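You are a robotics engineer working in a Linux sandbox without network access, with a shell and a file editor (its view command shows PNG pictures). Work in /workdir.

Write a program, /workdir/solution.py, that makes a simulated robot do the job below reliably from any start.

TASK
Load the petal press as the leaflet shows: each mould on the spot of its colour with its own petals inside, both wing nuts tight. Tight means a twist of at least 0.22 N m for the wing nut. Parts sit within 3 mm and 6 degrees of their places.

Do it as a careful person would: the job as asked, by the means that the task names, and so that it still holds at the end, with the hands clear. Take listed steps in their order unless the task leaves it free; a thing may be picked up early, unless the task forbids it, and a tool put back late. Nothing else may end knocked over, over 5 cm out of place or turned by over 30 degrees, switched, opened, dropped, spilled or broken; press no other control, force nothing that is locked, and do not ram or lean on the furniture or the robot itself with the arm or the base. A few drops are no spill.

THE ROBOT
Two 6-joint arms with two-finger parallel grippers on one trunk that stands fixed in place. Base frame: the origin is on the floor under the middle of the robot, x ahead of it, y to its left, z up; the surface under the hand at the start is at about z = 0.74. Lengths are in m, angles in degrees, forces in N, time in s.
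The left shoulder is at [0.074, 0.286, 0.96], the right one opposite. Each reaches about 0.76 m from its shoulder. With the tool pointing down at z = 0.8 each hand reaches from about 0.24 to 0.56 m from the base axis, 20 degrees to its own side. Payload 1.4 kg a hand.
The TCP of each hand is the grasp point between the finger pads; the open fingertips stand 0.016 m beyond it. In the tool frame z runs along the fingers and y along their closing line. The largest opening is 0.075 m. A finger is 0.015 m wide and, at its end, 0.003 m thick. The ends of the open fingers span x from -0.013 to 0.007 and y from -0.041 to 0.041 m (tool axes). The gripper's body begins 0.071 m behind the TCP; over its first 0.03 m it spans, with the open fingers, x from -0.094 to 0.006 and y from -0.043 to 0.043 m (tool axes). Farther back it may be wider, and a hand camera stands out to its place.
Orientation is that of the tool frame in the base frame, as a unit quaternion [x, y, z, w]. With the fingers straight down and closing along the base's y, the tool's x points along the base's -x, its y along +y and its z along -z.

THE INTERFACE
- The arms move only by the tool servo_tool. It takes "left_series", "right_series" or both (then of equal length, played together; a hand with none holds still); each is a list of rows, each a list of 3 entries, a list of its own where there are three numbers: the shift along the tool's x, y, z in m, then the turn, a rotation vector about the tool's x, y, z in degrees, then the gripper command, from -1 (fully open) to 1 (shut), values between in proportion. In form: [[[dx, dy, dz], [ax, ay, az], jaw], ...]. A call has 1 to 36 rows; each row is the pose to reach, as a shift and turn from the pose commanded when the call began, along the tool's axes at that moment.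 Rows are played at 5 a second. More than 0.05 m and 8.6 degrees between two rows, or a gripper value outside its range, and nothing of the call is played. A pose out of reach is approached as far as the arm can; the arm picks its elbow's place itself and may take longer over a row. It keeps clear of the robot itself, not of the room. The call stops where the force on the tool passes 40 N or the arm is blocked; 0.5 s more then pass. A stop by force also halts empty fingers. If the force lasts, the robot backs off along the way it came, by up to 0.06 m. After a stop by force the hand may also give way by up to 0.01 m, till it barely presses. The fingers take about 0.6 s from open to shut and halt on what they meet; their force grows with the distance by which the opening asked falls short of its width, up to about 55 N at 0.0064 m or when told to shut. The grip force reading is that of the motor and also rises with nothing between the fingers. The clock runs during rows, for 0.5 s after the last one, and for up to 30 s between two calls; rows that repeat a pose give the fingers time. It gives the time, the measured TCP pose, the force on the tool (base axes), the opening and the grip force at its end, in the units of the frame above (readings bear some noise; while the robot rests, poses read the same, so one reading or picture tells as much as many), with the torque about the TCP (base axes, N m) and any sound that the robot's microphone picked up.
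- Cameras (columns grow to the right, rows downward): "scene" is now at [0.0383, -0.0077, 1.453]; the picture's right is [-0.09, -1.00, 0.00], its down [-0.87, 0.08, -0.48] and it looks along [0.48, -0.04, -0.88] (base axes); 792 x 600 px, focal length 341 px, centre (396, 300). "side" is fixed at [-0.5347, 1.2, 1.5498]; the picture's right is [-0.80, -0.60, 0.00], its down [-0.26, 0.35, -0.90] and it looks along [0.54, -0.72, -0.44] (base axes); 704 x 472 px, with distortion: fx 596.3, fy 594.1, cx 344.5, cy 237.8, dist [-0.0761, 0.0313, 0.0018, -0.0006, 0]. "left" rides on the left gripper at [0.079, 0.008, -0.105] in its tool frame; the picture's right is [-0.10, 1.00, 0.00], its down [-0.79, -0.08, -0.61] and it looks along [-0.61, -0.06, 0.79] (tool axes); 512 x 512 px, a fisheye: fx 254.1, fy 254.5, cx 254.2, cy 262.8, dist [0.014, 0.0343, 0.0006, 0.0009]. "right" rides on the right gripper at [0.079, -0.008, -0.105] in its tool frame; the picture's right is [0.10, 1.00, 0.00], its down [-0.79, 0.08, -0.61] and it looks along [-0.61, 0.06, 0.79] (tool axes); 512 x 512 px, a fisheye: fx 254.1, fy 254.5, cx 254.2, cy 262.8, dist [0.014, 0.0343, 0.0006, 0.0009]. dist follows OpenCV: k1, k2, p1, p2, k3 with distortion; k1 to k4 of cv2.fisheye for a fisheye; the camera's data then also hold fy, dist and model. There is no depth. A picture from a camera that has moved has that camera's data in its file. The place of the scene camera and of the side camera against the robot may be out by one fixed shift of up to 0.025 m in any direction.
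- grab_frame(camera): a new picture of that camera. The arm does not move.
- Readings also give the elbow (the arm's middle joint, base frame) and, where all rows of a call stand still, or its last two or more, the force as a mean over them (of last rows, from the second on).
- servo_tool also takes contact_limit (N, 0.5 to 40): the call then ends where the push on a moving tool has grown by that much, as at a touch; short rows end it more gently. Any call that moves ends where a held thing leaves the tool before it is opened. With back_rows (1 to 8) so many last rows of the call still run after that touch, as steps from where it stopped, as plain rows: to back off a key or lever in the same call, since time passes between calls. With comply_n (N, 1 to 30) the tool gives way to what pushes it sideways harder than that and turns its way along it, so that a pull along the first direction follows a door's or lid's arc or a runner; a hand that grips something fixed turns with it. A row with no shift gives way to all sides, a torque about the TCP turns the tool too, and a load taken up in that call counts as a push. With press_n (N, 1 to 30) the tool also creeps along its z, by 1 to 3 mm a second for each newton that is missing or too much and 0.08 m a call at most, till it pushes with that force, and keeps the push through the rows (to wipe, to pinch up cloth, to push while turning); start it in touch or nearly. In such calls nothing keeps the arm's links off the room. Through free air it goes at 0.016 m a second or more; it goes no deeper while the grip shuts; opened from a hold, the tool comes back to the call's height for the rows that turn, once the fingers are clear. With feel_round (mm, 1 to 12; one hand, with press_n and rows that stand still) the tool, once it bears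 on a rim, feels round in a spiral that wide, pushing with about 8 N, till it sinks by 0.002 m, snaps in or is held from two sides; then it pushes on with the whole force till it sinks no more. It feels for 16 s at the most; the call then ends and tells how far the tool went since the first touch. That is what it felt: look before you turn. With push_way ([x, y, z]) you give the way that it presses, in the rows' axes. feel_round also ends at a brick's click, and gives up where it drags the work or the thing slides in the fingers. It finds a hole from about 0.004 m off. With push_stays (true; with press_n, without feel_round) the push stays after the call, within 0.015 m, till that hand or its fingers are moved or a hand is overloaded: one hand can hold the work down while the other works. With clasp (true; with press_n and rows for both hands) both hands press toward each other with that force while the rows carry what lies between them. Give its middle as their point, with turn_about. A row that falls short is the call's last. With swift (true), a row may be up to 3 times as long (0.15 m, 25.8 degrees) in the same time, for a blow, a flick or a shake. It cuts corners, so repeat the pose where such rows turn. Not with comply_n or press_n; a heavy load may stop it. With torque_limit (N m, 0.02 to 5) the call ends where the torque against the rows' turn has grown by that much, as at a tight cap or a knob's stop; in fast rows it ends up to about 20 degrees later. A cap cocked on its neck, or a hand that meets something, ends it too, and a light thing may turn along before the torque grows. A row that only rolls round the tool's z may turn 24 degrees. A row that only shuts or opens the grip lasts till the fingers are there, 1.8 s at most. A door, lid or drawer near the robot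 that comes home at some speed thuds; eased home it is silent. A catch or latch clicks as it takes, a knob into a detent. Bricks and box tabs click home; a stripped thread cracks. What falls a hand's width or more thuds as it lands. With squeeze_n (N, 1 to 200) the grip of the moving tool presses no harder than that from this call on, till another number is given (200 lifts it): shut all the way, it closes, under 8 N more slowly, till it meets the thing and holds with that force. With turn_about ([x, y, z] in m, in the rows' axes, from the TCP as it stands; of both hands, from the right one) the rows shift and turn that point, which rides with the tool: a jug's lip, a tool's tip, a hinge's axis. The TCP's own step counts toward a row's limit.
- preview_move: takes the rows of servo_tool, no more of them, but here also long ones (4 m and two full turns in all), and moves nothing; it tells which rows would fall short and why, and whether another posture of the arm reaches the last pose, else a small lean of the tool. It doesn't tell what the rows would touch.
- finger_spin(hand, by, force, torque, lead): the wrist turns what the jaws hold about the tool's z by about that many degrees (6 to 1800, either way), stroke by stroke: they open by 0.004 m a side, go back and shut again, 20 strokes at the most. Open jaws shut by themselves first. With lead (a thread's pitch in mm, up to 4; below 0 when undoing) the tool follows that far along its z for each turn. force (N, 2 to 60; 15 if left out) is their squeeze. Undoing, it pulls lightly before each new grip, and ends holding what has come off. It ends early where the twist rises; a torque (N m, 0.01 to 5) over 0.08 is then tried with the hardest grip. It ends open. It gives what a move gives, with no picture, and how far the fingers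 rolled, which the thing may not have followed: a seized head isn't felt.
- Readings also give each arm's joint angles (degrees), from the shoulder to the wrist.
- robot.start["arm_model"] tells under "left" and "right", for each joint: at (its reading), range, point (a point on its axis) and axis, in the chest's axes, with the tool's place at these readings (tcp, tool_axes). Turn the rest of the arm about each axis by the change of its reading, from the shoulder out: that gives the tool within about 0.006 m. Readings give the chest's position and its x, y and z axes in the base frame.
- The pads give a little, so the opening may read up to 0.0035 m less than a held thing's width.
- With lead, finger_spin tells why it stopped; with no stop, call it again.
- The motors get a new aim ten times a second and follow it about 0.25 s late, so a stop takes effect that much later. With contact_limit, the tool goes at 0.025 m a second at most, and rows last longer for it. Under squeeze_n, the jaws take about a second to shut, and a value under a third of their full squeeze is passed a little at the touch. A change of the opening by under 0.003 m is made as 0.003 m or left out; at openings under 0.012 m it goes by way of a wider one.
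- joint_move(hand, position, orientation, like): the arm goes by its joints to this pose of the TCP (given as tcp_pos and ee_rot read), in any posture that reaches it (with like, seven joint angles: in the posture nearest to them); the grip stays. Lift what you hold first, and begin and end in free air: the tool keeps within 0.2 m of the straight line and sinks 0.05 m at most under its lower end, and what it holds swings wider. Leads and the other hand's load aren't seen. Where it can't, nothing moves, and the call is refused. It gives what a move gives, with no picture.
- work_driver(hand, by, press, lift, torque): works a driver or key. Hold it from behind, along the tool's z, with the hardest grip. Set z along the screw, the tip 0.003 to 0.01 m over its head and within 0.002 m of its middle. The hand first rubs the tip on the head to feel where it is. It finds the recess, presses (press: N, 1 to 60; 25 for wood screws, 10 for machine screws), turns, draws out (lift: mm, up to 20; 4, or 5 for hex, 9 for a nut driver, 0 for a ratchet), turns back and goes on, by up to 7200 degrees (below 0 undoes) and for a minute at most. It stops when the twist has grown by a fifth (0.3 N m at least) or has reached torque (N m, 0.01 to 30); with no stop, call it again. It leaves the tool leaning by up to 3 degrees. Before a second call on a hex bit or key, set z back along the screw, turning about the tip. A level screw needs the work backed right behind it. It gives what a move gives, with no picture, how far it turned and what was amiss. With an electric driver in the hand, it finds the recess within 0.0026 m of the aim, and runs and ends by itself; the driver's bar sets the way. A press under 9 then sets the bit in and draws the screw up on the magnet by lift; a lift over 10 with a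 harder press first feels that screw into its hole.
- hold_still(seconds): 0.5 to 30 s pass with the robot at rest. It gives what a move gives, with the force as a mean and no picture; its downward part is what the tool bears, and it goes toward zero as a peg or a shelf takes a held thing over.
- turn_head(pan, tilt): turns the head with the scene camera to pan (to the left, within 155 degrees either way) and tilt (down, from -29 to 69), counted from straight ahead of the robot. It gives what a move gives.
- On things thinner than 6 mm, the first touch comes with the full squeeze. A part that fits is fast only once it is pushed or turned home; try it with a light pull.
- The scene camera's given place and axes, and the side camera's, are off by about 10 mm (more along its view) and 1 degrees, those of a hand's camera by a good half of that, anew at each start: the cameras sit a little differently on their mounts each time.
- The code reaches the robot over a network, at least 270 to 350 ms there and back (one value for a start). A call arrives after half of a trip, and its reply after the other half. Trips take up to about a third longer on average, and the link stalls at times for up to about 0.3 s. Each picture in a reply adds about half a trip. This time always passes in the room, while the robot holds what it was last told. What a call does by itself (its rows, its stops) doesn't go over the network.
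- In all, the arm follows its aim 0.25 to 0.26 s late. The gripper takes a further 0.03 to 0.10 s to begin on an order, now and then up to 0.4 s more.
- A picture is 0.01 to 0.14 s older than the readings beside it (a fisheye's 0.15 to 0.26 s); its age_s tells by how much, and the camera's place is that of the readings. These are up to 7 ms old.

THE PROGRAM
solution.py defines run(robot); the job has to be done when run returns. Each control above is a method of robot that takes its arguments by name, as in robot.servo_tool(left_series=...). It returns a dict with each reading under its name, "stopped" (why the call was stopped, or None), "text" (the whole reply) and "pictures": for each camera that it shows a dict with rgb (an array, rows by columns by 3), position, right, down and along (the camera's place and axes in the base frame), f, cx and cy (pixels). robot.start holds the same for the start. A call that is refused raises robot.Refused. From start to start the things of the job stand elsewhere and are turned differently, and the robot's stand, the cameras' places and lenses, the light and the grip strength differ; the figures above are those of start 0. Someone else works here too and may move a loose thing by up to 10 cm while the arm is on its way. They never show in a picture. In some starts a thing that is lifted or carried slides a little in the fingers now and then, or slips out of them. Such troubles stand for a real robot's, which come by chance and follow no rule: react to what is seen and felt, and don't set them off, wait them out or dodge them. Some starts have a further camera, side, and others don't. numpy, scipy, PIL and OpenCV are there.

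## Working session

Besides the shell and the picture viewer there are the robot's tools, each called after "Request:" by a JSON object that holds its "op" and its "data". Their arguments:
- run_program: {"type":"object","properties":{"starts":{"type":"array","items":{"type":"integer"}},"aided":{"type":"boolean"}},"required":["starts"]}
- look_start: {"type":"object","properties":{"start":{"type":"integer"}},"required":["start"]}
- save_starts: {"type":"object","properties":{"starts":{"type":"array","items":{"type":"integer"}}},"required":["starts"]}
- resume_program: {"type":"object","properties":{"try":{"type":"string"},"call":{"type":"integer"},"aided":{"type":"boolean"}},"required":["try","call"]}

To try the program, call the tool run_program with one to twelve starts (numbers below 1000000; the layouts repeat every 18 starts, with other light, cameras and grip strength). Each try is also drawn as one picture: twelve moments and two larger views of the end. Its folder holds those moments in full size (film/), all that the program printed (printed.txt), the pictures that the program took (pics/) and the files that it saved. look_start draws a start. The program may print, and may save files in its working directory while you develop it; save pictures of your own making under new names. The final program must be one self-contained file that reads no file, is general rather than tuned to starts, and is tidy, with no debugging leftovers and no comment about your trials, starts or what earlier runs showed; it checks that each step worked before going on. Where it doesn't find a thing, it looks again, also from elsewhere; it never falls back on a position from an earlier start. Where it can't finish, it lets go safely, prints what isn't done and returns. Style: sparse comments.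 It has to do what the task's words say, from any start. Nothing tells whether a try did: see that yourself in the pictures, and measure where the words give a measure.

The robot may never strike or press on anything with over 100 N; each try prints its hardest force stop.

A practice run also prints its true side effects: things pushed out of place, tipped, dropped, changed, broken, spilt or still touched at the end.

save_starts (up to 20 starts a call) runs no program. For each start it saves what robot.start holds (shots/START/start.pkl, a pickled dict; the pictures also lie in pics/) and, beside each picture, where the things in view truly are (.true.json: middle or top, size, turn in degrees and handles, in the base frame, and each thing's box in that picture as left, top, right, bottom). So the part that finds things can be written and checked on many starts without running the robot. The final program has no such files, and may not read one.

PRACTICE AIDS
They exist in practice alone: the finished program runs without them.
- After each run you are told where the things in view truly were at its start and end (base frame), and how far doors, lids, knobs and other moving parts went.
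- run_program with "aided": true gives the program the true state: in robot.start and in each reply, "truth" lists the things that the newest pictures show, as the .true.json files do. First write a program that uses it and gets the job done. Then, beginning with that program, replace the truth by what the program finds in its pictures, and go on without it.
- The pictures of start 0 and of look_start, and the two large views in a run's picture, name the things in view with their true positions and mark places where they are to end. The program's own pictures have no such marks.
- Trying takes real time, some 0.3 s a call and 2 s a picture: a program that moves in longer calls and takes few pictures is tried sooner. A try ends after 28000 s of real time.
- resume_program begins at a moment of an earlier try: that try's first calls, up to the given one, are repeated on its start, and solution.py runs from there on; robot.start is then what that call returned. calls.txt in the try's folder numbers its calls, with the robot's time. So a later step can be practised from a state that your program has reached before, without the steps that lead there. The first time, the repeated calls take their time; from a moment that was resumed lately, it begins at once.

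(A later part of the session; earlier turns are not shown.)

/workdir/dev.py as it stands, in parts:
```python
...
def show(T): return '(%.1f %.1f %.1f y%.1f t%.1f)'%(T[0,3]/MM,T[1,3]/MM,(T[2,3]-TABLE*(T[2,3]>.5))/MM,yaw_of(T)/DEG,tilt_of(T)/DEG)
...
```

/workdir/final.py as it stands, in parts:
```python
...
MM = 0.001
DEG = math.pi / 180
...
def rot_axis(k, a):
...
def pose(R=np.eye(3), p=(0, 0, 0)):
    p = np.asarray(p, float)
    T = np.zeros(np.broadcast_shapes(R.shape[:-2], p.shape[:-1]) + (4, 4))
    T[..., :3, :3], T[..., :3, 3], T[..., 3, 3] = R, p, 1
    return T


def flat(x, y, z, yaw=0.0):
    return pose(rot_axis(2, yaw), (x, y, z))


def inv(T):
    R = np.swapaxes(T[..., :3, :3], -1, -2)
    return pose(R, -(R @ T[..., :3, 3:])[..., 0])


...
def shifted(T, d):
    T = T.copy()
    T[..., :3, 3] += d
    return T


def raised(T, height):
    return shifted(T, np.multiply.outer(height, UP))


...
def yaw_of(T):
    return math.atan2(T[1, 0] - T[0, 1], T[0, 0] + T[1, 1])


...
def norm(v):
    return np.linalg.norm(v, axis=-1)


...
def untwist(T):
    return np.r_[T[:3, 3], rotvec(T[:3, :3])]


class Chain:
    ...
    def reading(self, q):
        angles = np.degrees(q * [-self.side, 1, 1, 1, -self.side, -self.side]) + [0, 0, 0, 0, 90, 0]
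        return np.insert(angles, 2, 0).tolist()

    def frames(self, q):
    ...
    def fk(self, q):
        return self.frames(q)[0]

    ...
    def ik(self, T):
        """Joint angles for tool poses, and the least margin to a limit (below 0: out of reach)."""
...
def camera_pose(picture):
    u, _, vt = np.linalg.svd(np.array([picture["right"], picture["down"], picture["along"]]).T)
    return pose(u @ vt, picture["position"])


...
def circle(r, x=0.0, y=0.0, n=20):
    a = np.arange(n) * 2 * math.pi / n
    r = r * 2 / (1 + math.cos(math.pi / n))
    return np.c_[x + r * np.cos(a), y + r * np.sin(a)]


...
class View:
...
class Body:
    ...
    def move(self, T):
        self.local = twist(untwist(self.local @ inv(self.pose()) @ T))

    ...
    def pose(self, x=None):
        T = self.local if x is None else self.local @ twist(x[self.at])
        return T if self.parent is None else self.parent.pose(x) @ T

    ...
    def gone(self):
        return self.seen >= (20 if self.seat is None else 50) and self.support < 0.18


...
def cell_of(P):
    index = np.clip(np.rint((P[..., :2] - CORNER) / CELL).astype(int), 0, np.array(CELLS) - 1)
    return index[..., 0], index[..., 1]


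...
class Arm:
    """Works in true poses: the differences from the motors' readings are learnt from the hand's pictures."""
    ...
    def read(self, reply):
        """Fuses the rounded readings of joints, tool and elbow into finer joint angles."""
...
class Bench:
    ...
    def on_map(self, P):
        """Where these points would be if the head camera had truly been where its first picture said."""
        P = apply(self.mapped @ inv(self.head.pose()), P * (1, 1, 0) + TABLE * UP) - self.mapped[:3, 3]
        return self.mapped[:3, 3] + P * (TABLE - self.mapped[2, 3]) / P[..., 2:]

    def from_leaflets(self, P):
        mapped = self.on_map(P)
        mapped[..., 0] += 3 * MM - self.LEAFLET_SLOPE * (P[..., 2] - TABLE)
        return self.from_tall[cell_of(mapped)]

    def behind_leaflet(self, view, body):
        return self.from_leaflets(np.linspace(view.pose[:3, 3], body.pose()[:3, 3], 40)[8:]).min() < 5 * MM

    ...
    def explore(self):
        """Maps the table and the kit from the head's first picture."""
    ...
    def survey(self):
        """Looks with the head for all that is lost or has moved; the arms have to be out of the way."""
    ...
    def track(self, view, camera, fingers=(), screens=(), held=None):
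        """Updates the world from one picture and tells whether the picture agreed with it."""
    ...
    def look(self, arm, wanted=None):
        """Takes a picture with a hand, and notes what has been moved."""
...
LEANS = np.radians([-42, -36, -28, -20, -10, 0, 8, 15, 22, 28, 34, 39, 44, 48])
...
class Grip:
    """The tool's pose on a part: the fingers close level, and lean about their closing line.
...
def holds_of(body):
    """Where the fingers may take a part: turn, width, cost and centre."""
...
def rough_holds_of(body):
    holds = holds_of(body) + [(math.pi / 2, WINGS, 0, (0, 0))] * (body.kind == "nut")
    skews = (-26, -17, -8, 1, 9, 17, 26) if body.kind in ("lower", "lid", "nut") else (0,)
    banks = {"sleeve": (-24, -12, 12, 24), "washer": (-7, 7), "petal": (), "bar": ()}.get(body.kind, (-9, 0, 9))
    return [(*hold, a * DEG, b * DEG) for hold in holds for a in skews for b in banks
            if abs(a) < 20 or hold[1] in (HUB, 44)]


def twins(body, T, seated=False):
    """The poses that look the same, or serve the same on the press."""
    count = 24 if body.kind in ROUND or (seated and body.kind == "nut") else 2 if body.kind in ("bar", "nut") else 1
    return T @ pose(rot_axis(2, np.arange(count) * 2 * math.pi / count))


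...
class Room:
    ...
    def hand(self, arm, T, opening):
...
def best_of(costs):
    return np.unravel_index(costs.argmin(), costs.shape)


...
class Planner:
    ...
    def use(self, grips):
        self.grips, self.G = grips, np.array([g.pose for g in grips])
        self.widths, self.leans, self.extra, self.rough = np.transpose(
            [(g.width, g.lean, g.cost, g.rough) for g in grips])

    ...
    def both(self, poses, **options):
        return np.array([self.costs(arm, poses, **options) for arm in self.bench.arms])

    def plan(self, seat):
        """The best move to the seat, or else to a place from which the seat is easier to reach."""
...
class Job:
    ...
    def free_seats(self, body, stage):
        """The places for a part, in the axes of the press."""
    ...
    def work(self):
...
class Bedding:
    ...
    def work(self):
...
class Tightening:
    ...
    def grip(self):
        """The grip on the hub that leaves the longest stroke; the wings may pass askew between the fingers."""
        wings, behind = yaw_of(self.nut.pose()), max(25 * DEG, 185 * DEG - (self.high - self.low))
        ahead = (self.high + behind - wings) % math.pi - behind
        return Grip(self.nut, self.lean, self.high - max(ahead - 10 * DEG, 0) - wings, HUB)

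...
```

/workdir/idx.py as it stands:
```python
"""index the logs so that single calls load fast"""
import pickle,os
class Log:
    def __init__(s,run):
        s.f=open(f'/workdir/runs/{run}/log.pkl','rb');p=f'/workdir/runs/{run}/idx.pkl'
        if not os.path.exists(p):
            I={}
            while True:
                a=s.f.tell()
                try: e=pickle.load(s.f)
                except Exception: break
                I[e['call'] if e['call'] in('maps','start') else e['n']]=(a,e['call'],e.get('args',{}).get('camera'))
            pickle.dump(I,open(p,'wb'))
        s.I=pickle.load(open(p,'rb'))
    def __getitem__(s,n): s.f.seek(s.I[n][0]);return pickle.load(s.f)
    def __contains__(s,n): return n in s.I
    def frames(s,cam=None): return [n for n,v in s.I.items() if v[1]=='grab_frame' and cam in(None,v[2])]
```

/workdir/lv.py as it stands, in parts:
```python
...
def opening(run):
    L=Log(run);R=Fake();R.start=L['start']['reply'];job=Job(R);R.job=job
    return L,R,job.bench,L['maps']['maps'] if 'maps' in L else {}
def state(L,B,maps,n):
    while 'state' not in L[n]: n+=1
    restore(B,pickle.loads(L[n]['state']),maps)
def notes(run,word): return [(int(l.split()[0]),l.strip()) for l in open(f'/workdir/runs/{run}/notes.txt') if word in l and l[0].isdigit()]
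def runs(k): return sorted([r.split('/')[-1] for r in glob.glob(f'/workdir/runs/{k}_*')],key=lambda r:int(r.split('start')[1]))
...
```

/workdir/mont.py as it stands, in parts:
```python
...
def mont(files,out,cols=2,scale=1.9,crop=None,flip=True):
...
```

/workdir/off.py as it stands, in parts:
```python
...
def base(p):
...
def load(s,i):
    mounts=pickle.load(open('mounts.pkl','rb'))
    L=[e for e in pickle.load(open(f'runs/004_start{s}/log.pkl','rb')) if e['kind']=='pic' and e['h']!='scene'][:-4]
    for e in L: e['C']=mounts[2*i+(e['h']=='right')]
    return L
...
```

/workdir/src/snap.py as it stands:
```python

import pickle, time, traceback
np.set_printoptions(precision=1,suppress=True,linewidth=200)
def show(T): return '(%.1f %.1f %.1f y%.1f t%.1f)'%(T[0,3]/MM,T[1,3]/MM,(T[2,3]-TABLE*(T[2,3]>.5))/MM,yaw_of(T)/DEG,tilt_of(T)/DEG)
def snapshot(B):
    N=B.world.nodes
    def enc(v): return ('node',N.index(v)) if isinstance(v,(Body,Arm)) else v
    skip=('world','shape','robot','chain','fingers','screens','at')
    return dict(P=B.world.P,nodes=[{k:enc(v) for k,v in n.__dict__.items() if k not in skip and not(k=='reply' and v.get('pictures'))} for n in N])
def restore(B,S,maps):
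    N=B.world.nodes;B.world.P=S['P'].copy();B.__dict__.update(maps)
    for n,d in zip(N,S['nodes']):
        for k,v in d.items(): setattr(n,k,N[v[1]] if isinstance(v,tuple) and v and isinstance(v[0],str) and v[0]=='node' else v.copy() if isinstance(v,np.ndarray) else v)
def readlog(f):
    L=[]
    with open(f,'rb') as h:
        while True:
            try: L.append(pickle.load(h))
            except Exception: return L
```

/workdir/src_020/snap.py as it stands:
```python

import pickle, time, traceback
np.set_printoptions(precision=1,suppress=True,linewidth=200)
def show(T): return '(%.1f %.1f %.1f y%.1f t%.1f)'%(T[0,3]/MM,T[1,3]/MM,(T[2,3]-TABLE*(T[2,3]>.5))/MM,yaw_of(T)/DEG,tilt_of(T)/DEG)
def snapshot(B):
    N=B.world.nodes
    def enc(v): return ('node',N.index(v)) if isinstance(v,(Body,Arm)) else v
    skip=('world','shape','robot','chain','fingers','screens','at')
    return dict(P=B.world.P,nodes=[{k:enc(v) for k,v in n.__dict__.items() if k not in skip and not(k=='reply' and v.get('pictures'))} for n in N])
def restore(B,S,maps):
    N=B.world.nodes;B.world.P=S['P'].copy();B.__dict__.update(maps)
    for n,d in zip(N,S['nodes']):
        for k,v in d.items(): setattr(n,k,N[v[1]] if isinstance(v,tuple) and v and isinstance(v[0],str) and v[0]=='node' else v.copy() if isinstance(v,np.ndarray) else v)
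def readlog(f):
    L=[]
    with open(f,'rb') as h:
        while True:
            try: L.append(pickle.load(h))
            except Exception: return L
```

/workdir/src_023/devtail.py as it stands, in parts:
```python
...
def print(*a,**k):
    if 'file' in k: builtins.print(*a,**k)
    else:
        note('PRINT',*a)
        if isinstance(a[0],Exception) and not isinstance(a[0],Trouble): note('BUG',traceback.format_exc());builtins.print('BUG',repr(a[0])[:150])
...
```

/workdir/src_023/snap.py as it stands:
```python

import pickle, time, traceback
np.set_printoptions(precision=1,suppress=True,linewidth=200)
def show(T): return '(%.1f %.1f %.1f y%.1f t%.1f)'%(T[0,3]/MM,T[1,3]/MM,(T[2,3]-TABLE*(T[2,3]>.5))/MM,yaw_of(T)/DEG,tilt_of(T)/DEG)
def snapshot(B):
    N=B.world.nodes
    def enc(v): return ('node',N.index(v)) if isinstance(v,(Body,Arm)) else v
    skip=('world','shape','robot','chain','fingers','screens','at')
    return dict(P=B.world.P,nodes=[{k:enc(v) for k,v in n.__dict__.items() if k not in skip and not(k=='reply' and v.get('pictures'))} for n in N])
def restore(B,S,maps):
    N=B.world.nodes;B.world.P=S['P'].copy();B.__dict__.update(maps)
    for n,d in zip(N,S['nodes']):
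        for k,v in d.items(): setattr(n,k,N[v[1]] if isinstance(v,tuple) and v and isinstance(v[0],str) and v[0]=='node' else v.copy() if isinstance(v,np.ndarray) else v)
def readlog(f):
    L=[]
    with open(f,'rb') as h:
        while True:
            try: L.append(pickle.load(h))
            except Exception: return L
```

View /workdir/runs/023_start13008/film.png

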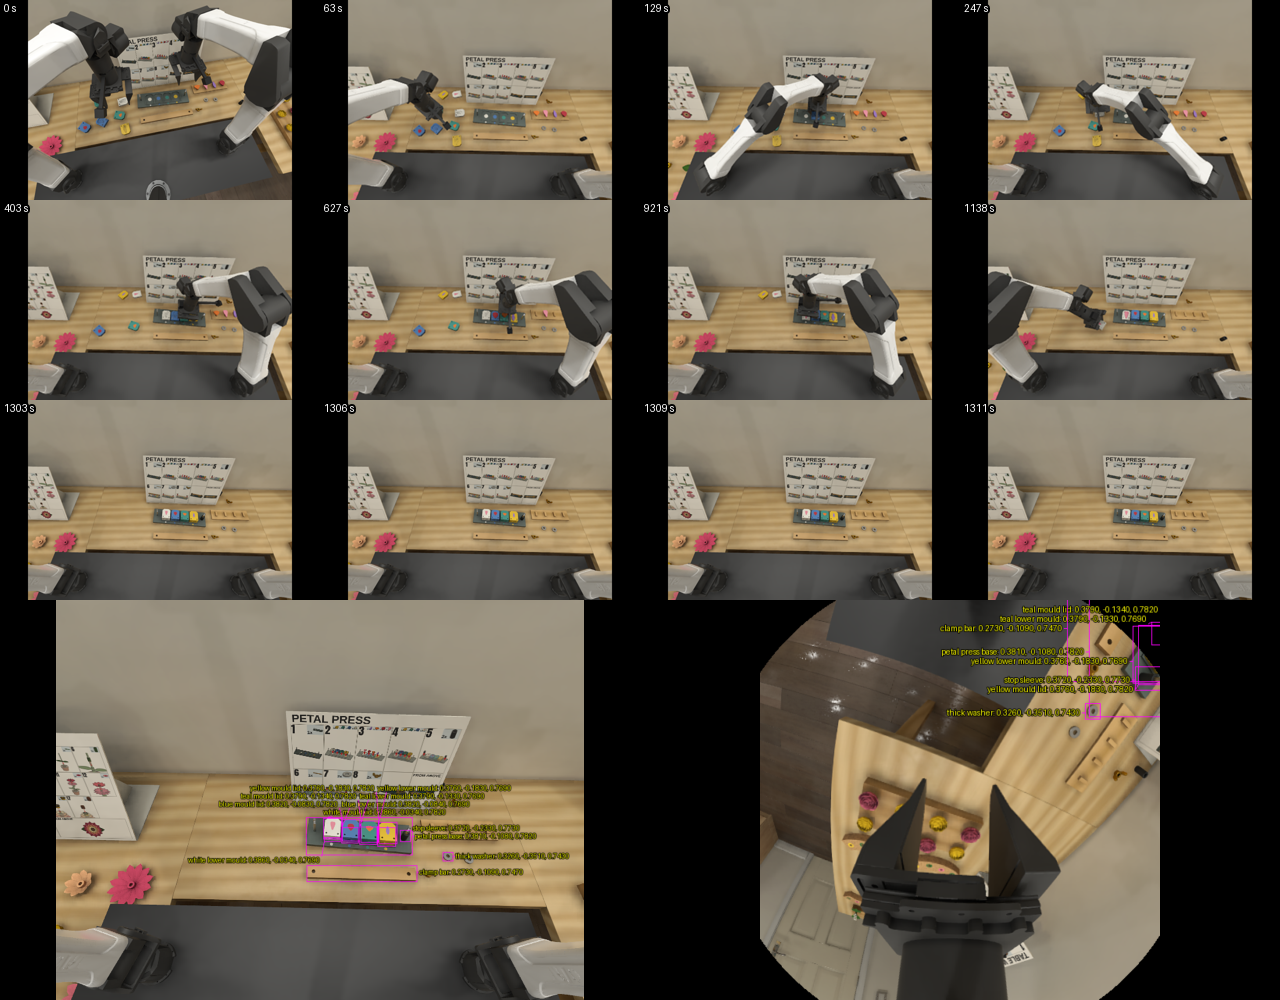

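```bash
cd /workdir && cat > an80.py <<'E'
from lv import *
import dev
def fpic(run,name):
    p=json.load(open(f'runs/{run}/pics/{name}.json'));p['rgb']=cv2.imread(f'runs/{run}/pics/{name}.png')[:,:,::-1].copy();return p
def explored(run):
    L,R,B,maps=opening('020_start102');R.pic=fpic(run,'005_scene');n=dev.note;dev.note=lambda *a:None;B.explore();dev.note=n;return R,B
if __name__=='__main__':
    ims=[]
    R,B=explored('023_start13008')
    for b in B.parts: 
        if b.kind in('base','sleeve','nut'): print(b.name,b.known,show(b.pose()))
    Bs=[B]
    for run,n in (('020_start102',441),('017_start48',538)):
        L,R2,B2,maps=opening(run);state(L,B2,maps,n+1);Bs.append(B2)
        print(run,[(b.name,show(b.pose()),(B2.on_map(b.pose()[:3,3])/MM).round()) for b in B2.parts if b.kind in('base','sleeve','nut')])
    for X in Bs:
        m=np.dstack([(X.from_tall<=0)*200,X.whole_table*120,(X.from_edge<=0)*100]).astype('uint8')
        for b in X.parts:
            if b.known and b.kind in('sleeve','nut'): i,j=cell_of(X.on_map(b.pose()[:3,3]));cv2.circle(m,(int(j),int(i)),4,(255,255,255),1)
        ims.append(cv2.resize(m[::-1,::-1][50:250,350:650],None,fx=2,fy=2,interpolation=0))
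    for n in('009_right','012_right','015_right'): ims.append(cv2.resize(cv2.imread(f'runs/023_start13008/pics/{n}.png')[:341],(600,400)))
    mont(ims,'a.png',3,1,flip=False)
E
python an80.py
```

```text
base True (370.3 -108.9 0.0 y-95.3 t0.0)
sleeve 1 True (247.5 -533.3 -0.0 y0.0 t0.0)
sleeve 2 False (0.0 0.0 0.0 y0.0 t0.0)
nut 1 True (476.1 -419.3 0.0 y56.6 t0.0)
nut 2 True (260.7 -286.9 -0.0 y76.6 t0.0)
020_start102 [('base', '(375.8 -110.0 -0.2 y-93.9 t0.2)', array([370., -99., 740.])), ('sleeve 1', '(367.6 -234.2 15.8 y101.1 t0.3)', array([ 361., -219.,  740.])), ('sleeve 2', '(543.3 -375.3 -0.0 y-120.0 t0.0)', array([ 529., -355.,  740.])), ('nut 1', '(490.2 -419.2 0.0 y-130.4 t0.0)', array([ 477., -397.,  740.])), ('nut 2', '(269.3 -289.9 0.0 y78.7 t0.0)', array([ 265., -273.,  740.]))]
017_start48 [('base', '(378.1 -111.3 -0.3 y-94.1 t0.3)', array([ 378., -108.,  740.])), ('sleeve 1', '(369.4 -235.5 15.9 y55.9 t0.2)', array([ 368., -228.,  740.])), ('sleeve 2', '(546.3 -376.2 -0.0 y-120.0 t0.0)', array([ 539., -363.,  740.])), ('nut 1', '(492.8 -420.9 0.0 y-128.2 t0.0)', array([ 487., -406.,  740.])), ('nut 2', '(272.2 -291.3 0.0 y78.1 t0.0)', array([ 274., -283.,  740.]))]
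```

View /workdir/a.png

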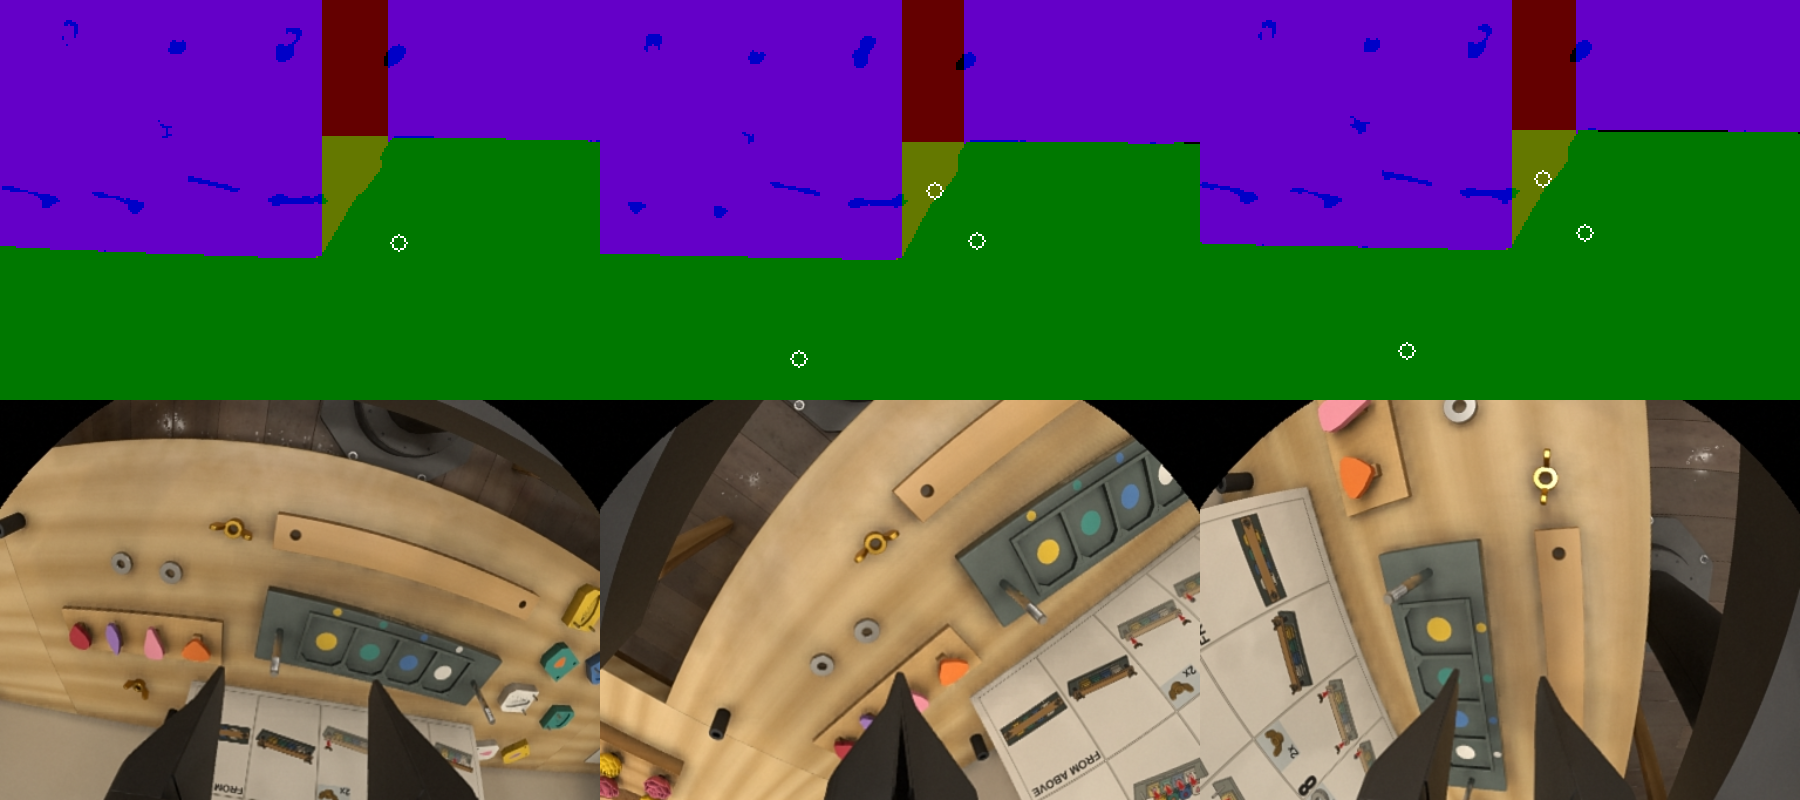

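```bash
cd /workdir && cat > an81.py <<'E'
from lv import *
import dev
for run,n in (('020_start102',441),('017_start48',538)):
    L,R,B,maps=opening(run);state(L,B,maps,n+1);b=B.sleeves[1];T0=b.pose();print(run,B.wall,B.on_map(T0[:3,3])@B.wall[:3]+B.wall[3],B.from_leaflets(T0[:3,3]))
    for dx in(-5,0,5,10,15):
        row=[]
        for dy in(-5,0,5,10,15):
            b.move(shifted(T0,(dx*MM,dy*MM,0)));p=Planner(B,b);st=twins(b,b.pose());c=p.both(st)
            p.use([Grip(b,l,*h) for h in rough_holds_of(b) for l in LEANS]);r=p.both(st)
            row.append('%4.1f/%d %4.1f/%d'%(c.min(),(c<99).sum(),r.min(),(r<99).sum()))
        print(dx,' | '.join(row))
    b.move(T0);p=Planner(B,b);st=twins(b,b.pose());p.use(p.grips+[Grip(b,l,*h) for h in rough_holds_of(b) for l in LEANS]);c=p.both(st)
    for a,i,k in np.argwhere(c<99):
        T=st[i]@p.G[k];print(a,round(yaw_of(st[i])/DEG),round(p.leans[k]/DEG),round(p.rough[k]/DEG/2),'z',T[:3,2],'gap',p.room.hand(B.arms[a],raised(T,2.5*MM)[None],0.0265)/MM,round(c[a,i,k],1))
E
python an81.py
```

```text
020_start102 [-1.   0.   0.   0.6] 0.04836343773581975 0.03400000184774399
-5  2.2/3  8.1/33 |  3.7/2  7.9/26 |  6.1/1 11.5/13 |  8.7/1 13.7/9 |  inf/0 15.4/6
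0  2.2/3  8.2/24 |  3.7/2 10.5/17 |  6.1/1 12.4/9 |  8.7/1 14.3/6 |  inf/0 17.6/1
5  2.6/1  8.2/20 |  3.7/1 11.0/10 |  6.1/1 12.4/6 |  8.7/1 16.0/4 |  inf/0  inf/0
10  6.1/1  9.3/13 |  7.4/1 11.3/6 |  9.5/1 12.4/5 |  inf/0 16.0/4 |  inf/0  inf/0
15  inf/0 10.7/9 |  inf/0 13.4/4 |  inf/0 15.4/3 |  inf/0 17.1/2 |  inf/0  inf/0
1 -120 -42 0 z [ 0.3  0.6 -0.7] gap [3.] 3.7
1 -120 -36 0 z [ 0.3  0.5 -0.8] gap [0.4] 10.0
1 -120 -42 12 z [ 0.5  0.5 -0.7] gap [0.7] 12.7
1 -105 -36 24 z [ 0.5  0.5 -0.7] gap [0.4] 16.5
1 -60 15 24 z [ 0.5 -0.  -0.9] gap [0.3] 17.3
1 -15 34 24 z [ 0.6  0.2 -0.8] gap [0.8] 15.6
1 0 39 12 z [ 0.6  0.2 -0.8] gap [0.6] 15.1
1 0 48 12 z [ 0.7  0.1 -0.7] gap [0.4] 16.0
1 0 34 24 z [ 0.6  0.3 -0.8] gap [1.7] 12.0
1 0 39 24 z [ 0.6  0.3 -0.7] gap [5.8] 10.5
1 0 44 24 z [ 0.7  0.3 -0.7] gap [4.6] 11.5
1 0 48 24 z [ 0.7  0.3 -0.6] gap [0.6] 16.8
1 15 44 12 z [ 0.6  0.3 -0.7] gap [1.4] 11.4
1 15 48 12 z [ 0.7  0.3 -0.7] gap [3.] 11.3
1 60 44 24 z [ 0.6  0.5 -0.7] gap [0.3] 18.2
1 60 48 24 z [ 0.6  0.5 -0.6] gap [0.8] 17.0
1 75 44 24 z [ 0.5  0.6 -0.7] gap [0.9] 15.0
1 75 48 24 z [ 0.5  0.6 -0.6] gap [2.] 12.9
1 90 39 24 z [ 0.3  0.6 -0.7] gap [0.5] 17.5
017_start48 [-1.   0.   0.   0.6] 0.04948073406890219 0.03200000151991844
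-5  2.4/3  7.7/32 |  5.6/1  8.5/21 |  6.7/1 12.8/12 |  8.7/1 14.5/8 |  inf/0 16.0/2
0  2.4/3  8.6/23 |  5.6/1 11.7/14 |  6.7/1 13.3/8 | 10.3/1 15.4/6 |  inf/0 19.2/1
5  2.6/2  8.6/19 |  5.6/1 11.8/10 |  6.7/1 13.3/6 | 10.3/1 17.6/3 |  inf/0  inf/0
10  6.0/1  9.0/11 |  7.0/1 11.8/5 |  8.6/1 13.3/5 | 11.3/1 17.6/2 |  inf/0  inf/0
15  inf/0 11.5/7 |  inf/0 13.9/3 |  inf/0 16.1/3 |  inf/0 17.7/1 |  inf/0  inf/0
1 -120 -42 0 z [ 0.3  0.6 -0.7] gap [1.4] 5.6
1 -120 -42 12 z [ 0.5  0.5 -0.7] gap [0.4] 13.4
1 -105 -36 24 z [ 0.5  0.5 -0.7] gap [0.3] 17.8
1 -15 34 24 z [ 0.6  0.2 -0.8] gap [0.6] 17.2
1 0 34 24 z [ 0.6  0.3 -0.8] gap [2.1] 12.5
1 0 39 24 z [ 0.6  0.3 -0.7] gap [4.2] 11.7
1 0 44 24 z [ 0.7  0.3 -0.7] gap [3.] 13.3
1 0 48 24 z [ 0.7  0.3 -0.6] gap [0.4] 18.8
1 15 44 12 z [ 0.6  0.3 -0.7] gap [1.2] 12.0
1 15 48 12 z [ 0.7  0.3 -0.7] gap [1.4] 11.8
1 15 44 24 z [ 0.6  0.5 -0.7] gap [1.2] 18.8
1 60 48 24 z [ 0.6  0.5 -0.6] gap [0.6] 18.6
1 75 44 24 z [ 0.5  0.6 -0.7] gap [0.7] 15.9
1 75 48 24 z [ 0.5  0.6 -0.6] gap [1.3] 12.9
1 90 39 24 z [ 0.3  0.6 -0.7] gap [0.3] 19.5
```

```bash
cd /workdir && head -30 runs/023_start13008/calls.txt | cut -c1-100 | tr '\n' ';'; cat > an82.py <<'E'
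from an80 import *
run='023_start13008';R,B=explored(run)
dev.note=lambda *a:print(*a) if 'sleeve' in str(a) else None
print(show(B.head.pose()))
for name,w in(('009_right',.075),('012_right',0),('015_right',.04),('021_left',.075),('024_left',0),('027_left',.04)):
    a=B.arms['right' in name];R.pic=p=fpic(run,name)
    if not hasattr(a,'m0'): a.m0=a.camera.local.copy()
    q=a.chain.ik(camera_pose(p)@inv(a.m0))[0];T,pts,_=a.chain.frames(q)
    a.read({a.name+'_joint angles':a.chain.reading(q),a.name+'_ee_rot':Rotation.from_matrix(T[:3,:3]).as_quat(),a.name+'_tcp_pos':T[:3,3],a.name+'_elbow':pts[2],a.name+'_width':w})
    B.look(a);b=B.sleeves[1];P=b.pose()[:3,3]
    print(name,b.known,show(b.pose()),b.seen,round(b.support,2),'base',round(B.base.support,2),'wall',round((B.on_map(P)@B.wall[:3]+B.wall[3])/MM),'leaf',B.from_leaflets(P)/MM)
print(B.wall*1000)
p=Planner(B,b);print(p.both(twins(b,b.pose())).min())
E
python an82.py
```

```text
1 2.8 s joint_move;2 4.8 s joint_move;3 6.3 s turn_head;4 6.6 s grab_frame;5 17.6 s servo_tool;6 18.7 s servo_tool;7 19.1 s grab_frame;8 27.6 s servo_tool;9 27.9 s grab_frame;10 36.8 s servo_tool;11 37.2 s grab_frame;12 45.1 s servo_tool;13 53.6 s servo_tool;14 55.7 s servo_tool;15 56.1 s grab_frame;16 62.9 s servo_tool;17 63.2 s grab_frame;18 72.4 s servo_tool;19 73.6 s servo_tool;20 73.9 s grab_frame;21 76.1 s joint_move;22 83.1 s servo_tool;23 83.4 s grab_frame;24 90.2 s servo_tool;25 90.6 s grab_frame;26 92.7 s joint_move;27 99.4 s servo_tool;28 99.7 s grab_frame;29 103.4 s servo_tool;30 107.5 s servo_tool;(44.3 0.0 718.0 y-90.0 t147.9)
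seek sleeve 2 0.42 (191.5 -319.8 0.0 y0.0 t0.0)
seek fallen sleeve 2 0.29 (396.8 -477.9 0.1 y109.0 t2.0)
009_right False (0.0 0.0 0.0 y0.0 t0.0) 0 0.0 base 0.95 wall 603 leaf 298.0000078678131
seek sleeve 2 0.74 (545.5 -377.2 0.0 y0.0 t0.0)
seek fallen sleeve 2 0.93 (544.1 -377.4 1.4 y-40.8 t1.8)
012_right True (545.5 -377.2 0.0 y0.0 t0.0) 0 0.0 base 0.92 wall 53 leaf 32.00000151991844
015_right True (545.5 -377.2 0.0 y0.0 t0.0) 0 0.0 base 0.87 wall 52 leaf 34.00000184774399
021_left True (545.5 -377.2 0.0 y0.0 t0.0) 0 0.0 base 0.96 wall 50 leaf 36.000002175569534
024_left True (545.5 -377.2 0.0 y0.0 t0.0) 0 0.0 base 0.94 wall 50 leaf 34.00000184774399Traceback (most recent call last):
  File "/workdir/an82.py", line 6, in <module>
    a=B.arms['right' in name];R.pic=p=fpic(run,name)
                                      ~~~~^^^^^^^^^^
  File "/workdir/an80.py", line 4, in fpic
    p=json.load(open(f'runs/{run}/pics/{name}.json'));p['rgb']=cv2.imread(f'runs/{run}/pics/{name}.png')[:,:,::-1].copy();return p
                ~~~~^^^^^^^^^^^^^^^^^^^^^^^^^^^^^^^^
FileNotFoundError: [Errno 2] No such file or directory: 'runs/023_start13008/pics/027_left.json'
```

```bash
cd /workdir && ls runs/023_start13008/pics/*scene.png | xargs -n1 basename | tr '\n' ' '; sed -i "s/027_left/028_left/" an82.py; cat >> an82.py <<'E'
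fs=sorted(f.split('/')[-1][:-4] for f in glob.glob(f'runs/{run}/pics/*scene.png'))
for f in fs[2:4]+fs[-2:]:
    R.pic=fpic(run,f);B.survey();print(f,b.known,show(b.pose()),b.seen,b.support)
E
python an82.py | cut -c1-250 | tail -32
```

```text
000_scene.png 005_scene.png 519_scene.png 520_scene.png 521_scene.png 522_scene.png 523_scene.png 524_scene.png 525_scene.png 526_scene.png 527_scene.png 528_scene.png 529_scene.png 530_scene.png 531_scene.png 532_scene.png (44.3 0.0 718.0 y-90.0 t147.9)
seek sleeve 2 0.42 (191.5 -319.8 0.0 y0.0 t0.0)
seek fallen sleeve 2 0.29 (396.8 -477.9 0.1 y109.0 t2.0)
009_right False (0.0 0.0 0.0 y0.0 t0.0) 0 0.0 base 0.95 wall 603 leaf 298.0000078678131
seek sleeve 2 0.74 (545.5 -377.2 0.0 y0.0 t0.0)
seek fallen sleeve 2 0.93 (544.1 -377.4 1.4 y-40.8 t1.8)
012_right True (545.5 -377.2 0.0 y0.0 t0.0) 0 0.0 base 0.92 wall 53 leaf 32.00000151991844
015_right True (545.5 -377.2 0.0 y0.0 t0.0) 0 0.0 base 0.87 wall 52 leaf 34.00000184774399
021_left True (545.5 -377.2 0.0 y0.0 t0.0) 0 0.0 base 0.96 wall 50 leaf 36.000002175569534
024_left True (545.5 -377.2 0.0 y0.0 t0.0) 0 0.0 base 0.94 wall 50 leaf 34.00000184774399
028_left True (545.5 -377.2 0.0 y0.0 t0.0) 0 0.0 base 0.87 wall 51 leaf 34.00000184774399
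[-1000.     20.      0.    590.6]
2.8357128383099655
track head camera 0.7 missed: [('white lid', 39, 0.0), ('blue lid', 41, 0.0), ('teal lid', 40, 0.0), ('yellow lid', 39, 0.0), ('white lower mould', 39, 0.0), ('blue lower mould', 33, 0.0), ('teal lower mould', 31, 0.0), ('yellow lower mould', 29, 0.0
seek sleeve 1 0.45 (193.9 1.7 0.0 y0.0 t0.0)
seek fallen sleeve 1 0.79 (388.8 -243.2 39.2 y-123.9 t88.0)
519_scene True (544.8 -377.7 -0.0 y0.0 t0.0) 12 0.4310344827586207
520_scene True (544.7 -377.6 -0.0 y0.0 t0.0) 12 0.4310344827586207
531_scene True (544.6 -377.5 -0.0 y0.0 t0.0) 12 0.4310344827586207
532_scene True (544.5 -377.5 -0.0 y0.0 t0.0) 12 0.4310344827586207
```

```bash
cd /workdir && cat > an83.py <<'E'
from an80 import *
run='023_start13008';R,B=explored(run);b=B.sleeves[1]
dev.note=lambda *a:print('   ',*a) if a[0]!='track' and 'sleeve 2' in str(a) else None
fs=sorted(f.split('/')[-1][:-4] for f in glob.glob(f'runs/{run}/pics/*t.png'))[2:]
for i,name in enumerate(fs):
    w=(.075,0,.04)[i%3] if i<6 else .05
    if i==6: B.parts=[p for p in B.parts if p.kind not in('lower','lid','petal')]
    a=B.arms['right' in name];R.pic=p=fpic(run,name)
    if not hasattr(a,'m0'): a.m0=a.camera.local.copy()
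    q=a.chain.ik(camera_pose(p)@inv(a.m0))[0];T,pts,_=a.chain.frames(q)
    a.read({a.name+'_joint angles':a.chain.reading(q),a.name+'_ee_rot':Rotation.from_matrix(T[:3,:3]).as_quat(),a.name+'_tcp_pos':T[:3,3],a.name+'_elbow':pts[2],a.name+'_width':w})
    if i<6: B.look(a)
    else: v=View(p);B.track(v,a.camera,[],a.screens)
    P=b.pose()[:3,3]
    if b.seen>=8 and i>5: print(name,show(b.pose()),b.seen,round(b.support,2),'base',B.base.seen,round(B.base.support,2),'wall',round((B.on_map(P)@B.wall[:3]+B.wall[3])/MM),'leaf',round(B.from_leaflets(P)/MM),'GONE'*int(b.gone()),'behind'*int(B.behind_leaflet(v,b)))
E
python an83.py | cut -c1-150 | awk 'NR<8 || /GONE/ || NR%4==0' | head -60
```

```text
    seek sleeve 2 0.42 (191.5 -319.8 0.0 y0.0 t0.0)
    seek fallen sleeve 2 0.29 (396.8 -477.9 0.1 y109.0 t2.0)
    seek sleeve 2 0.74 (545.5 -377.2 0.0 y0.0 t0.0)
    seek fallen sleeve 2 0.93 (544.1 -377.4 1.4 y-40.8 t1.8)
051_left (545.5 -377.2 0.0 y0.0 t0.0) 15 0.07 base 731 0.78 wall 49 leaf 34  behind
054_left (545.5 -377.2 0.0 y0.0 t0.0) 15 0.07 base 732 0.77 wall 49 leaf 34  behind
056_left (545.5 -377.2 0.0 y0.0 t0.0) 14 0.08 base 767 0.76 wall 49 leaf 34  behind
060_left (545.5 -377.2 0.0 y0.0 t0.0) 15 0.14 base 703 0.79 wall 50 leaf 34  behind
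089_left (546.4 -377.4 0.0 y-0.0 t0.0) 11 0.19 base 453 0.69 wall 42 leaf 34  behind
196_right (546.4 -377.3 0.0 y-0.0 t0.0) 16 0.07 base 727 0.54 wall 42 leaf 34  behind
247_right (546.3 -377.6 0.0 y0.0 t0.0) 8 0.0 base 253 0.59 wall 43 leaf 32  
260_right (546.3 -377.5 0.0 y0.0 t0.0) 13 0.0 base 776 0.51 wall 43 leaf 32  behind
275_right (536.7 -378.8 -0.0 y-0.0 t0.0) 29 0.86 base 100 0.7 wall 53 leaf 34  
288_right (536.8 -378.8 -0.0 y-0.0 t0.0) 14 0.0 base 652 0.49 wall 53 leaf 34  behindTraceback (most recent call last):
  File "/workdir/an83.py", line 13, in <module>
    else: v=View(p);B.track(v,a.camera,[],a.screens)
                    ~~~~~~~^^^^^^^^^^^^^^^^^^^^^^^^^
  File "bench", line 200, in track
  File "world", line 160, in fit
  File "world", line 128, in edges
  File "view", line 119, in edges
ValueError: need at least one array to concatenate
```

```bash
cd /workdir && python - <<'E'
s=open('an83.py').read()
s=s.replace("    else: v=View(p);B.track(v,a.camera,[],a.screens)\n","""    else:
        if i==6: S=pickle.dumps(snapshot(B))
        if 'left' in name: continue
        r=a.reply;restore(B,pickle.loads(S),{});a.read(r)
        try: v=View(p);B.track(v,a.camera,[],a.screens)
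        except ValueError: continue
""").replace("b.seen>=8","b.seen>=17")
open('an83.py','w').write(s)
E
python an83.py | cut -c1-130 | tail -n +5 | head -70
```

```text
247_right (545.8 -374.6 -0.0 y-0.0 t0.0) 17 0.48 base 255 0.57 wall 47 leaf 22  
269_right (545.4 -377.2 -0.0 y-0.0 t0.0) 27 0.93 base 128 0.69 wall 54 leaf 34  
273_right (545.2 -376.9 0.0 y-0.0 t0.0) 29 0.93 base 98 0.71 wall 50 leaf 34  
275_right (545.2 -377.4 -0.0 y-0.0 t0.0) 28 0.91 base 99 0.68 wall 50 leaf 34  
502_right (545.4 -377.2 -0.0 y-0.0 t0.0) 21 1.0 base 200 0.64 wall 52 leaf 34  
505_right (545.7 -377.3 0.0 y-0.0 t0.0) 23 1.0 base 205 0.61 wall 52 leaf 34  
507_right (545.3 -377.1 -0.0 y-0.0 t0.0) 23 1.0 base 207 0.58 wall 52 leaf 34  
509_right (545.3 -377.1 -0.0 y-0.0 t0.0) 25 1.0 base 219 0.53 wall 52 leaf 34  
513_right (545.7 -377.4 0.0 y-0.0 t0.0) 17 1.0 base 229 0.6 wall 52 leaf 34  
516_right (545.4 -377.3 -0.0 y-0.0 t0.0) 23 1.0 base 206 0.71 wall 52 leaf 34  
```

```bash
cd /workdir && cat > replay.py <<'E'
"""replay.py run : runs the job against the pictures of an unlogged try"""
from an80 import *
run=sys.argv[1];fs=sorted((f.split('/')[-1][:-4] for f in glob.glob(f'runs/{run}/pics/*.png')),key=lambda f:int(f.split('_')[0]))
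fs=[f for f in fs if not f.startswith('000')]
L,R,B,maps=opening('020_start102');job=R.job;R.Refused=KeyError;cur=['']
out=open('replay.txt','w');np.set_printoptions(precision=1)
dev.note=lambda *a:print(cur[0],*[round(float(x),2) if isinstance(x,(float,np.floating)) else x for x in a],file=out,flush=True)
class Off(BaseException): pass
def setq(a,q,w):
    T,pts,_=a.chain.frames(q)
    a.read({a.name+'_joint angles':a.chain.reading(q),a.name+'_ee_rot':Rotation.from_matrix(T[:3,:3]).as_quat(),a.name+'_tcp_pos':T[:3,3],a.name+'_elbow':pts[2],a.name+'_width':w,a.name+'_grip_force':0})
for a in B.arms: a.m0=a.camera.local.copy()
def play(s,path,**k):
    for e in path: q,s.opening=e if isinstance(e,tuple) else (e,s.opening)
    s.parked=False;s.goal=q;setq(s,q,job.w if 'squeeze_n' in k else s.width if s.holding else s.opening)
Arm.play=play;Arm.anchor=lambda *a:True;R.turn_head=lambda **k:None
g0=job.grasp
def grasp(arm,body,grip): job.w=grip.narrowest-MM;return g0(arm,body,grip)
job.grasp=grasp
def grab(camera):
    if not fs: raise Off('end')
    for k in range(min(len(fs),14)):
        if camera not in fs[k]: continue
        p=fpic(run,fs[k])
        if camera=='scene': break
        a=B.arms[camera=='right'];q=a.chain.ik(camera_pose(p)@inv(a.m0))[0];d=untwist(inv(a.chain.fk(q))@a.chain.fk(a.q))
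        if norm(d[:3])<.016 and norm(d[3:])<.12: setq(a,q,a.width);break
    else:
        pickle.dump((snapshot(B),{a:getattr(B,a) for a in('table','whole_table','from_edge','from_tall','wall','mapped')}),open('replay.pkl','wb'));raise Off('diverged at '+fs[0]+' wanted '+camera)
    if k: print('skipped',fs[:k])
    cur[0]=fs[k];del fs[:k+1];return dict(pictures={camera:p})
R.grab_frame=grab
try: job.work()
except Off as e: print(e)
pickle.dump((snapshot(B),{a:getattr(B,a) for a in('table','whole_table','from_edge','from_tall','wall','mapped')}),open('replay.pkl','wb'))
E
timeout 550 python replay.py 023_start13008 | tail; grep -E "PLAN|seek.*sleeve" replay.txt | cut -c1-150 | tail -30
```

```text
blue lower mould is not as it was
diverged at 056_left wanted left
005_scene seek sleeve 1 0.97 (247.9 -533.6 0.0 y0.0 t0.0)
005_scene seek sleeve 2 0.48 (225.8 471.0 0.0 y0.0 t0.0)
009_right seek sleeve 2 0.42 (191.5 -319.8 0.0 y0.0 t0.0)
009_right seek fallen sleeve 2 0.32 (392.6 -480.4 -0.5 y21.8 t1.5)
012_right seek sleeve 2 0.74 (545.5 -377.2 0.0 y0.0 t0.0)
012_right seek fallen sleeve 2 0.93 (544.0 -377.5 1.3 y-34.1 t1.7)
028_left PLAN blue lower mould left 8 54.0 1.7 True (310.5 233.1 0.0 y-34.2 t0.0) (381.6 -87.0 16.0 y-94.5 t0.0)
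035_left PLAN blue lower mould left 8 44.0 2.6 True (365.5 267.7 -0.0 y-40.4 t0.0) (381.1 -86.9 16.0 y-94.3 t0.1)
```

```bash
cd /workdir && grep -v " rest " replay.txt | tail -12 | cut -c1-170; sed -n '36,60p' runs/023_start13008/calls.txt | tr '\n' ';'; ls runs/023_start13008/pics | grep png | sed -n '14,26p' | tr '\n' ' '
```

```text
032_left seek fallen blue lower mould 0.81 (366.1 267.6 -0.6 y-40.6 t0.8)
035_left track left camera 0.92 missed: []
035_left PLAN blue lower mould left 8 44.0 2.6 True (365.5 267.7 -0.0 y-40.4 t0.0) (381.1 -86.9 16.0 y-94.3 t0.1)
039_left track left camera 0.92 missed: []
043_left track left camera 0.88 missed: []
043_left pick blue lower mould off [-0.6 -1.8  0.6] [ 0.2 -0.1  0.1] support 0.96
043_left width 43.0 44.0 0
045_left track left camera 0.9 missed: []
045_left took blue lower mould [-1.  -0.1 24.8] 0.88
051_left track left camera 0.86 missed: [('sleeve 2', 15, 0.21)]
051_left held blue lower mould [-3.6  1.7 17.1] 0.83 [-0.9 -0.1 25.3]
054_left track left camera 0.84 missed: [('sleeve 2', 15, 0.07)]
36 125.0 s servo_tool;37 125.3 s grab_frame;38 129.0 s servo_tool;39 129.3 s grab_frame;40 133.2 s servo_tool;41 133.6 s grab_frame;42 136.0 s servo_tool;43 138.4 s servo_tool;44 138.8 s grab_frame;45 140.7 s joint_move;46 149.0 s servo_tool;47 152.6 s servo_tool;48 152.9 s grab_frame;49 156.8 s servo_tool;50 161.0 s servo_tool;51 161.4 s grab_frame;52 163.5 s servo_tool;53 166.4 s servo_tool;54 166.8 s grab_frame;55 169.7 s servo_tool;56 170.1 s grab_frame;57 172.4 s servo_tool;58 180.9 s servo_tool;59 185.3 s servo_tool;60 185.7 s grab_frame;039_left.png 043_left.png 045_left.png 051_left.png 054_left.png 056_left.png 060_left.png 065_left.png 069_left.png 072_left.png 075_left.png 080_left.png 082_left.png 
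```

```bash
cd /workdir && sed -i 's/norm(d\[:3\])<.016 and norm(d\[3:\])<.12/norm(d[:3])<.022 and norm(d[3:])<.15/; s/^Arm.play=play;/Arm.led=lambda s,p:list(p);Arm.strain=lambda *a,**k:0;Arm.play=play;/' replay.py; timeout 550 python replay.py 023_start13008 | tail; grep -E "PLAN|seek.*sleeve" replay.txt | cut -c1-150 | tail -n +9 | tail -30;  grep -v " rest " replay.txt | tail -4 | cut -c1-170
```

```text
blue lower mould is not as it was
white lower mould is not as it was
diverged at 112_right wanted right
060_left PLAN teal lower mould left 15 54.0 2.7 True (423.2 243.1 -0.0 y8.9 t0.0) (376.2 -136.8 16.0 y-94.4 t0.1)
093_left PLAN white lower mould right 22 54.0 3.2 True (401.6 113.2 -0.0 y-173.2 t0.0) (381.3 -38.7 16.0 y-94.7 t0.1)
105_right pick white lower mould off [ 0.9 -0.7  1.9] [ 0.4  0.1 -0.1] support 0.96
107_right track right camera 0.84 missed: [('yellow lid', 14, 0.0), ('white lower mould', 121, 0.24)]
107_right seek white lower mould 0.4 (466.2 481.0 0.0 y88.3 t0.0)
107_right seek fallen white lower mould 0.52 (488.0 486.9 1.0 y-173.3 t3.7)
```

```bash
cd /workdir && cat > an84.py <<'E'
from an80 import *
run,n='020_start102',441
L,R,B,maps=opening(run);state(L,B,maps,n+1);b=B.sleeves[1];T0=b.pose();job=R.job
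seat=B.base.pose()@job.free_seats(b,B.sleeves)[0]
p=Planner(B,b);c=p.both(twins(b,seat,True),seating=True).min(1);print('places',c.round(1))
XL=np.radians([-60,-54,-48,54,60])
for dx in(0,10,20,28):
    row=[]
    for dy in(0,10,15,20):
        b.move(shifted(T0,(dx*MM,dy*MM,0)));p=Planner(B,b);st=twins(b,b.pose());m=p.plan(seat)
        p.use([Grip(b,l,*h) for h in holds_of(b)+rough_holds_of(b) for l in XL]);r=p.both(st);k=best_of(r)[2]
        row.append('%4.1f %d  ext %4.1f/%d l%d'%(m.cost,m.final,r.min(),(r<99).sum(),p.leans[k]/DEG))
    print(dx,' | '.join(row))
for yaw in range(0,15,3):
    b.move(T0@flat(0,0,0,yaw*DEG));m=Planner(B,b).plan(seat);print(yaw,round(m.cost,1),m.final,round(m.grip.lean/DEG),end=';')
for z in (-8,-4,4,8):
    b.move(raised(T0,z*MM));m=Planner(B,b).plan(seat);print('z',z,round(m.cost,1),m.final,end=';')
for t in (4,8,12):
  for ax in (0,1):
    b.move(T0@pose(rot_axis(ax,t*DEG)));m=Planner(B,b).plan(seat);print('tilt',t,round(m.cost,1),m.final,end=';')
E
python an84.py
```

```text
places [[8.1 7.5 3.  2.4 1.5 1.3 1.5 1.9 2.5 3.2 4.2 5.1 6.1 7. ]
 [4.1 3.4 2.6 2.  1.5 1.3 1.5 1.9 2.5 3.2 4.2 5.1 6.1 7. ]]
0  7.8 1  ext 10.0/4 l54 | 12.8 1  ext  7.1/2 l-48 | 31.5 0  ext  9.0/2 l-48 |  inf 1  ext  inf/0 l-59
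10 11.5 1  ext 10.0/4 l54 | 28.3 0  ext  7.1/2 l-48 |  inf 1  ext  9.5/2 l-48 |  inf 1  ext  inf/0 l-59
20 28.1 0  ext 12.3/2 l54 | 32.4 0  ext 15.8/1 l54 |  inf 1  ext 17.8/1 l54 |  inf 1  ext  inf/0 l-59
28 30.3 0  ext  inf/0 l-59 |  inf 1  ext  inf/0 l-59 |  inf 1  ext  inf/0 l-59 |  inf 1  ext  inf/0 l-59
0 7.8 True -42;3 7.0 True -42;6 10.2 True -42;9 7.9 True -42;12 7.8 True -42;z -8 13.3 True;z -4 7.8 True;z 4 7.8 True;z 8 7.8 True;tilt 4 10.8 True;tilt 4 6.3 True;tilt 8 12.1 True;tilt 8 5.3 True;tilt 12 12.4 False;tilt 12 12.3 False;
```

```bash
cd /workdir && cat > an85.py <<'E'
from lv import *
for run in runs('017')+runs('019')+runs('020'):
    L,R,B,maps=opening(run);plans={}
    for n,l in notes(run,'PLAN'):
        for b in B.parts:
            if 'PLAN '+b.name in l: plans.setdefault(b,n)
    state(L,B,maps,22);P0={b:B.on_map(b.pose()[:3,3]) for b in B.parts if b.known};worst={};last=max(plans.values())
    for n in range(30,last,12):
        state(L,B,maps,n)
        for b in P0:
            if n<plans.get(b,last):
                d=norm(B.on_map(b.pose()[:3,3])-P0[b])/MM if b.known else 999
                if d>worst.get(b.name,(5,))[0]: worst[b.name]=(round(d),n)
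    print(run,worst)
E
timeout 560 python an85.py | cut -c1-260
```

```text
017_start36 {}
017_start37 {}
017_start38 {}
017_start39 {}
017_start41 {}
017_start43 {'yellow lower mould': (999, 78)}
017_start44 {}
017_start45 {'clamp bar': (999, 210)}
017_start46 {'blue lower mould': (999, 42), 'white lid': (999, 54)}
017_start48 {'clamp bar': (999, 234), 'sleeve 2': (999, 246)}
017_start49 {}
017_start51 {}
019_start57 {}
019_start58 {'nut 2': (11, 558)}
019_start60 {'nut 2': (8, 474), 'clamp bar': (999, 258)}
019_start65 {}
019_start68 {}
019_start70 {}
019_start71 {}
019_start76 {'nut 2': (10, 642)}
019_start78 {}
019_start83 {}
019_start86 {'blue lower mould': (999, 78), 'nut 1': (6, 342), 'sleeve 1': (5, 378)}
019_start88 {}
020_start70 {}
020_start90 {}
020_start91 {}
020_start92 {'sleeve 1': (5, 162), 'washer 2': (6, 306)}
020_start95 {'sleeve 2': (6, 174)}
020_start97 {'washer 2': (11, 198)}
020_start98 {'nut 2': (6, 450), 'teal lid': (999, 306)}
020_start99 {'clamp bar': (999, 210)}
020_start100 {'clamp bar': (999, 234)}
020_start102 {}
020_start103 {}
020_start105 {'clamp bar': (999, 258)}
```

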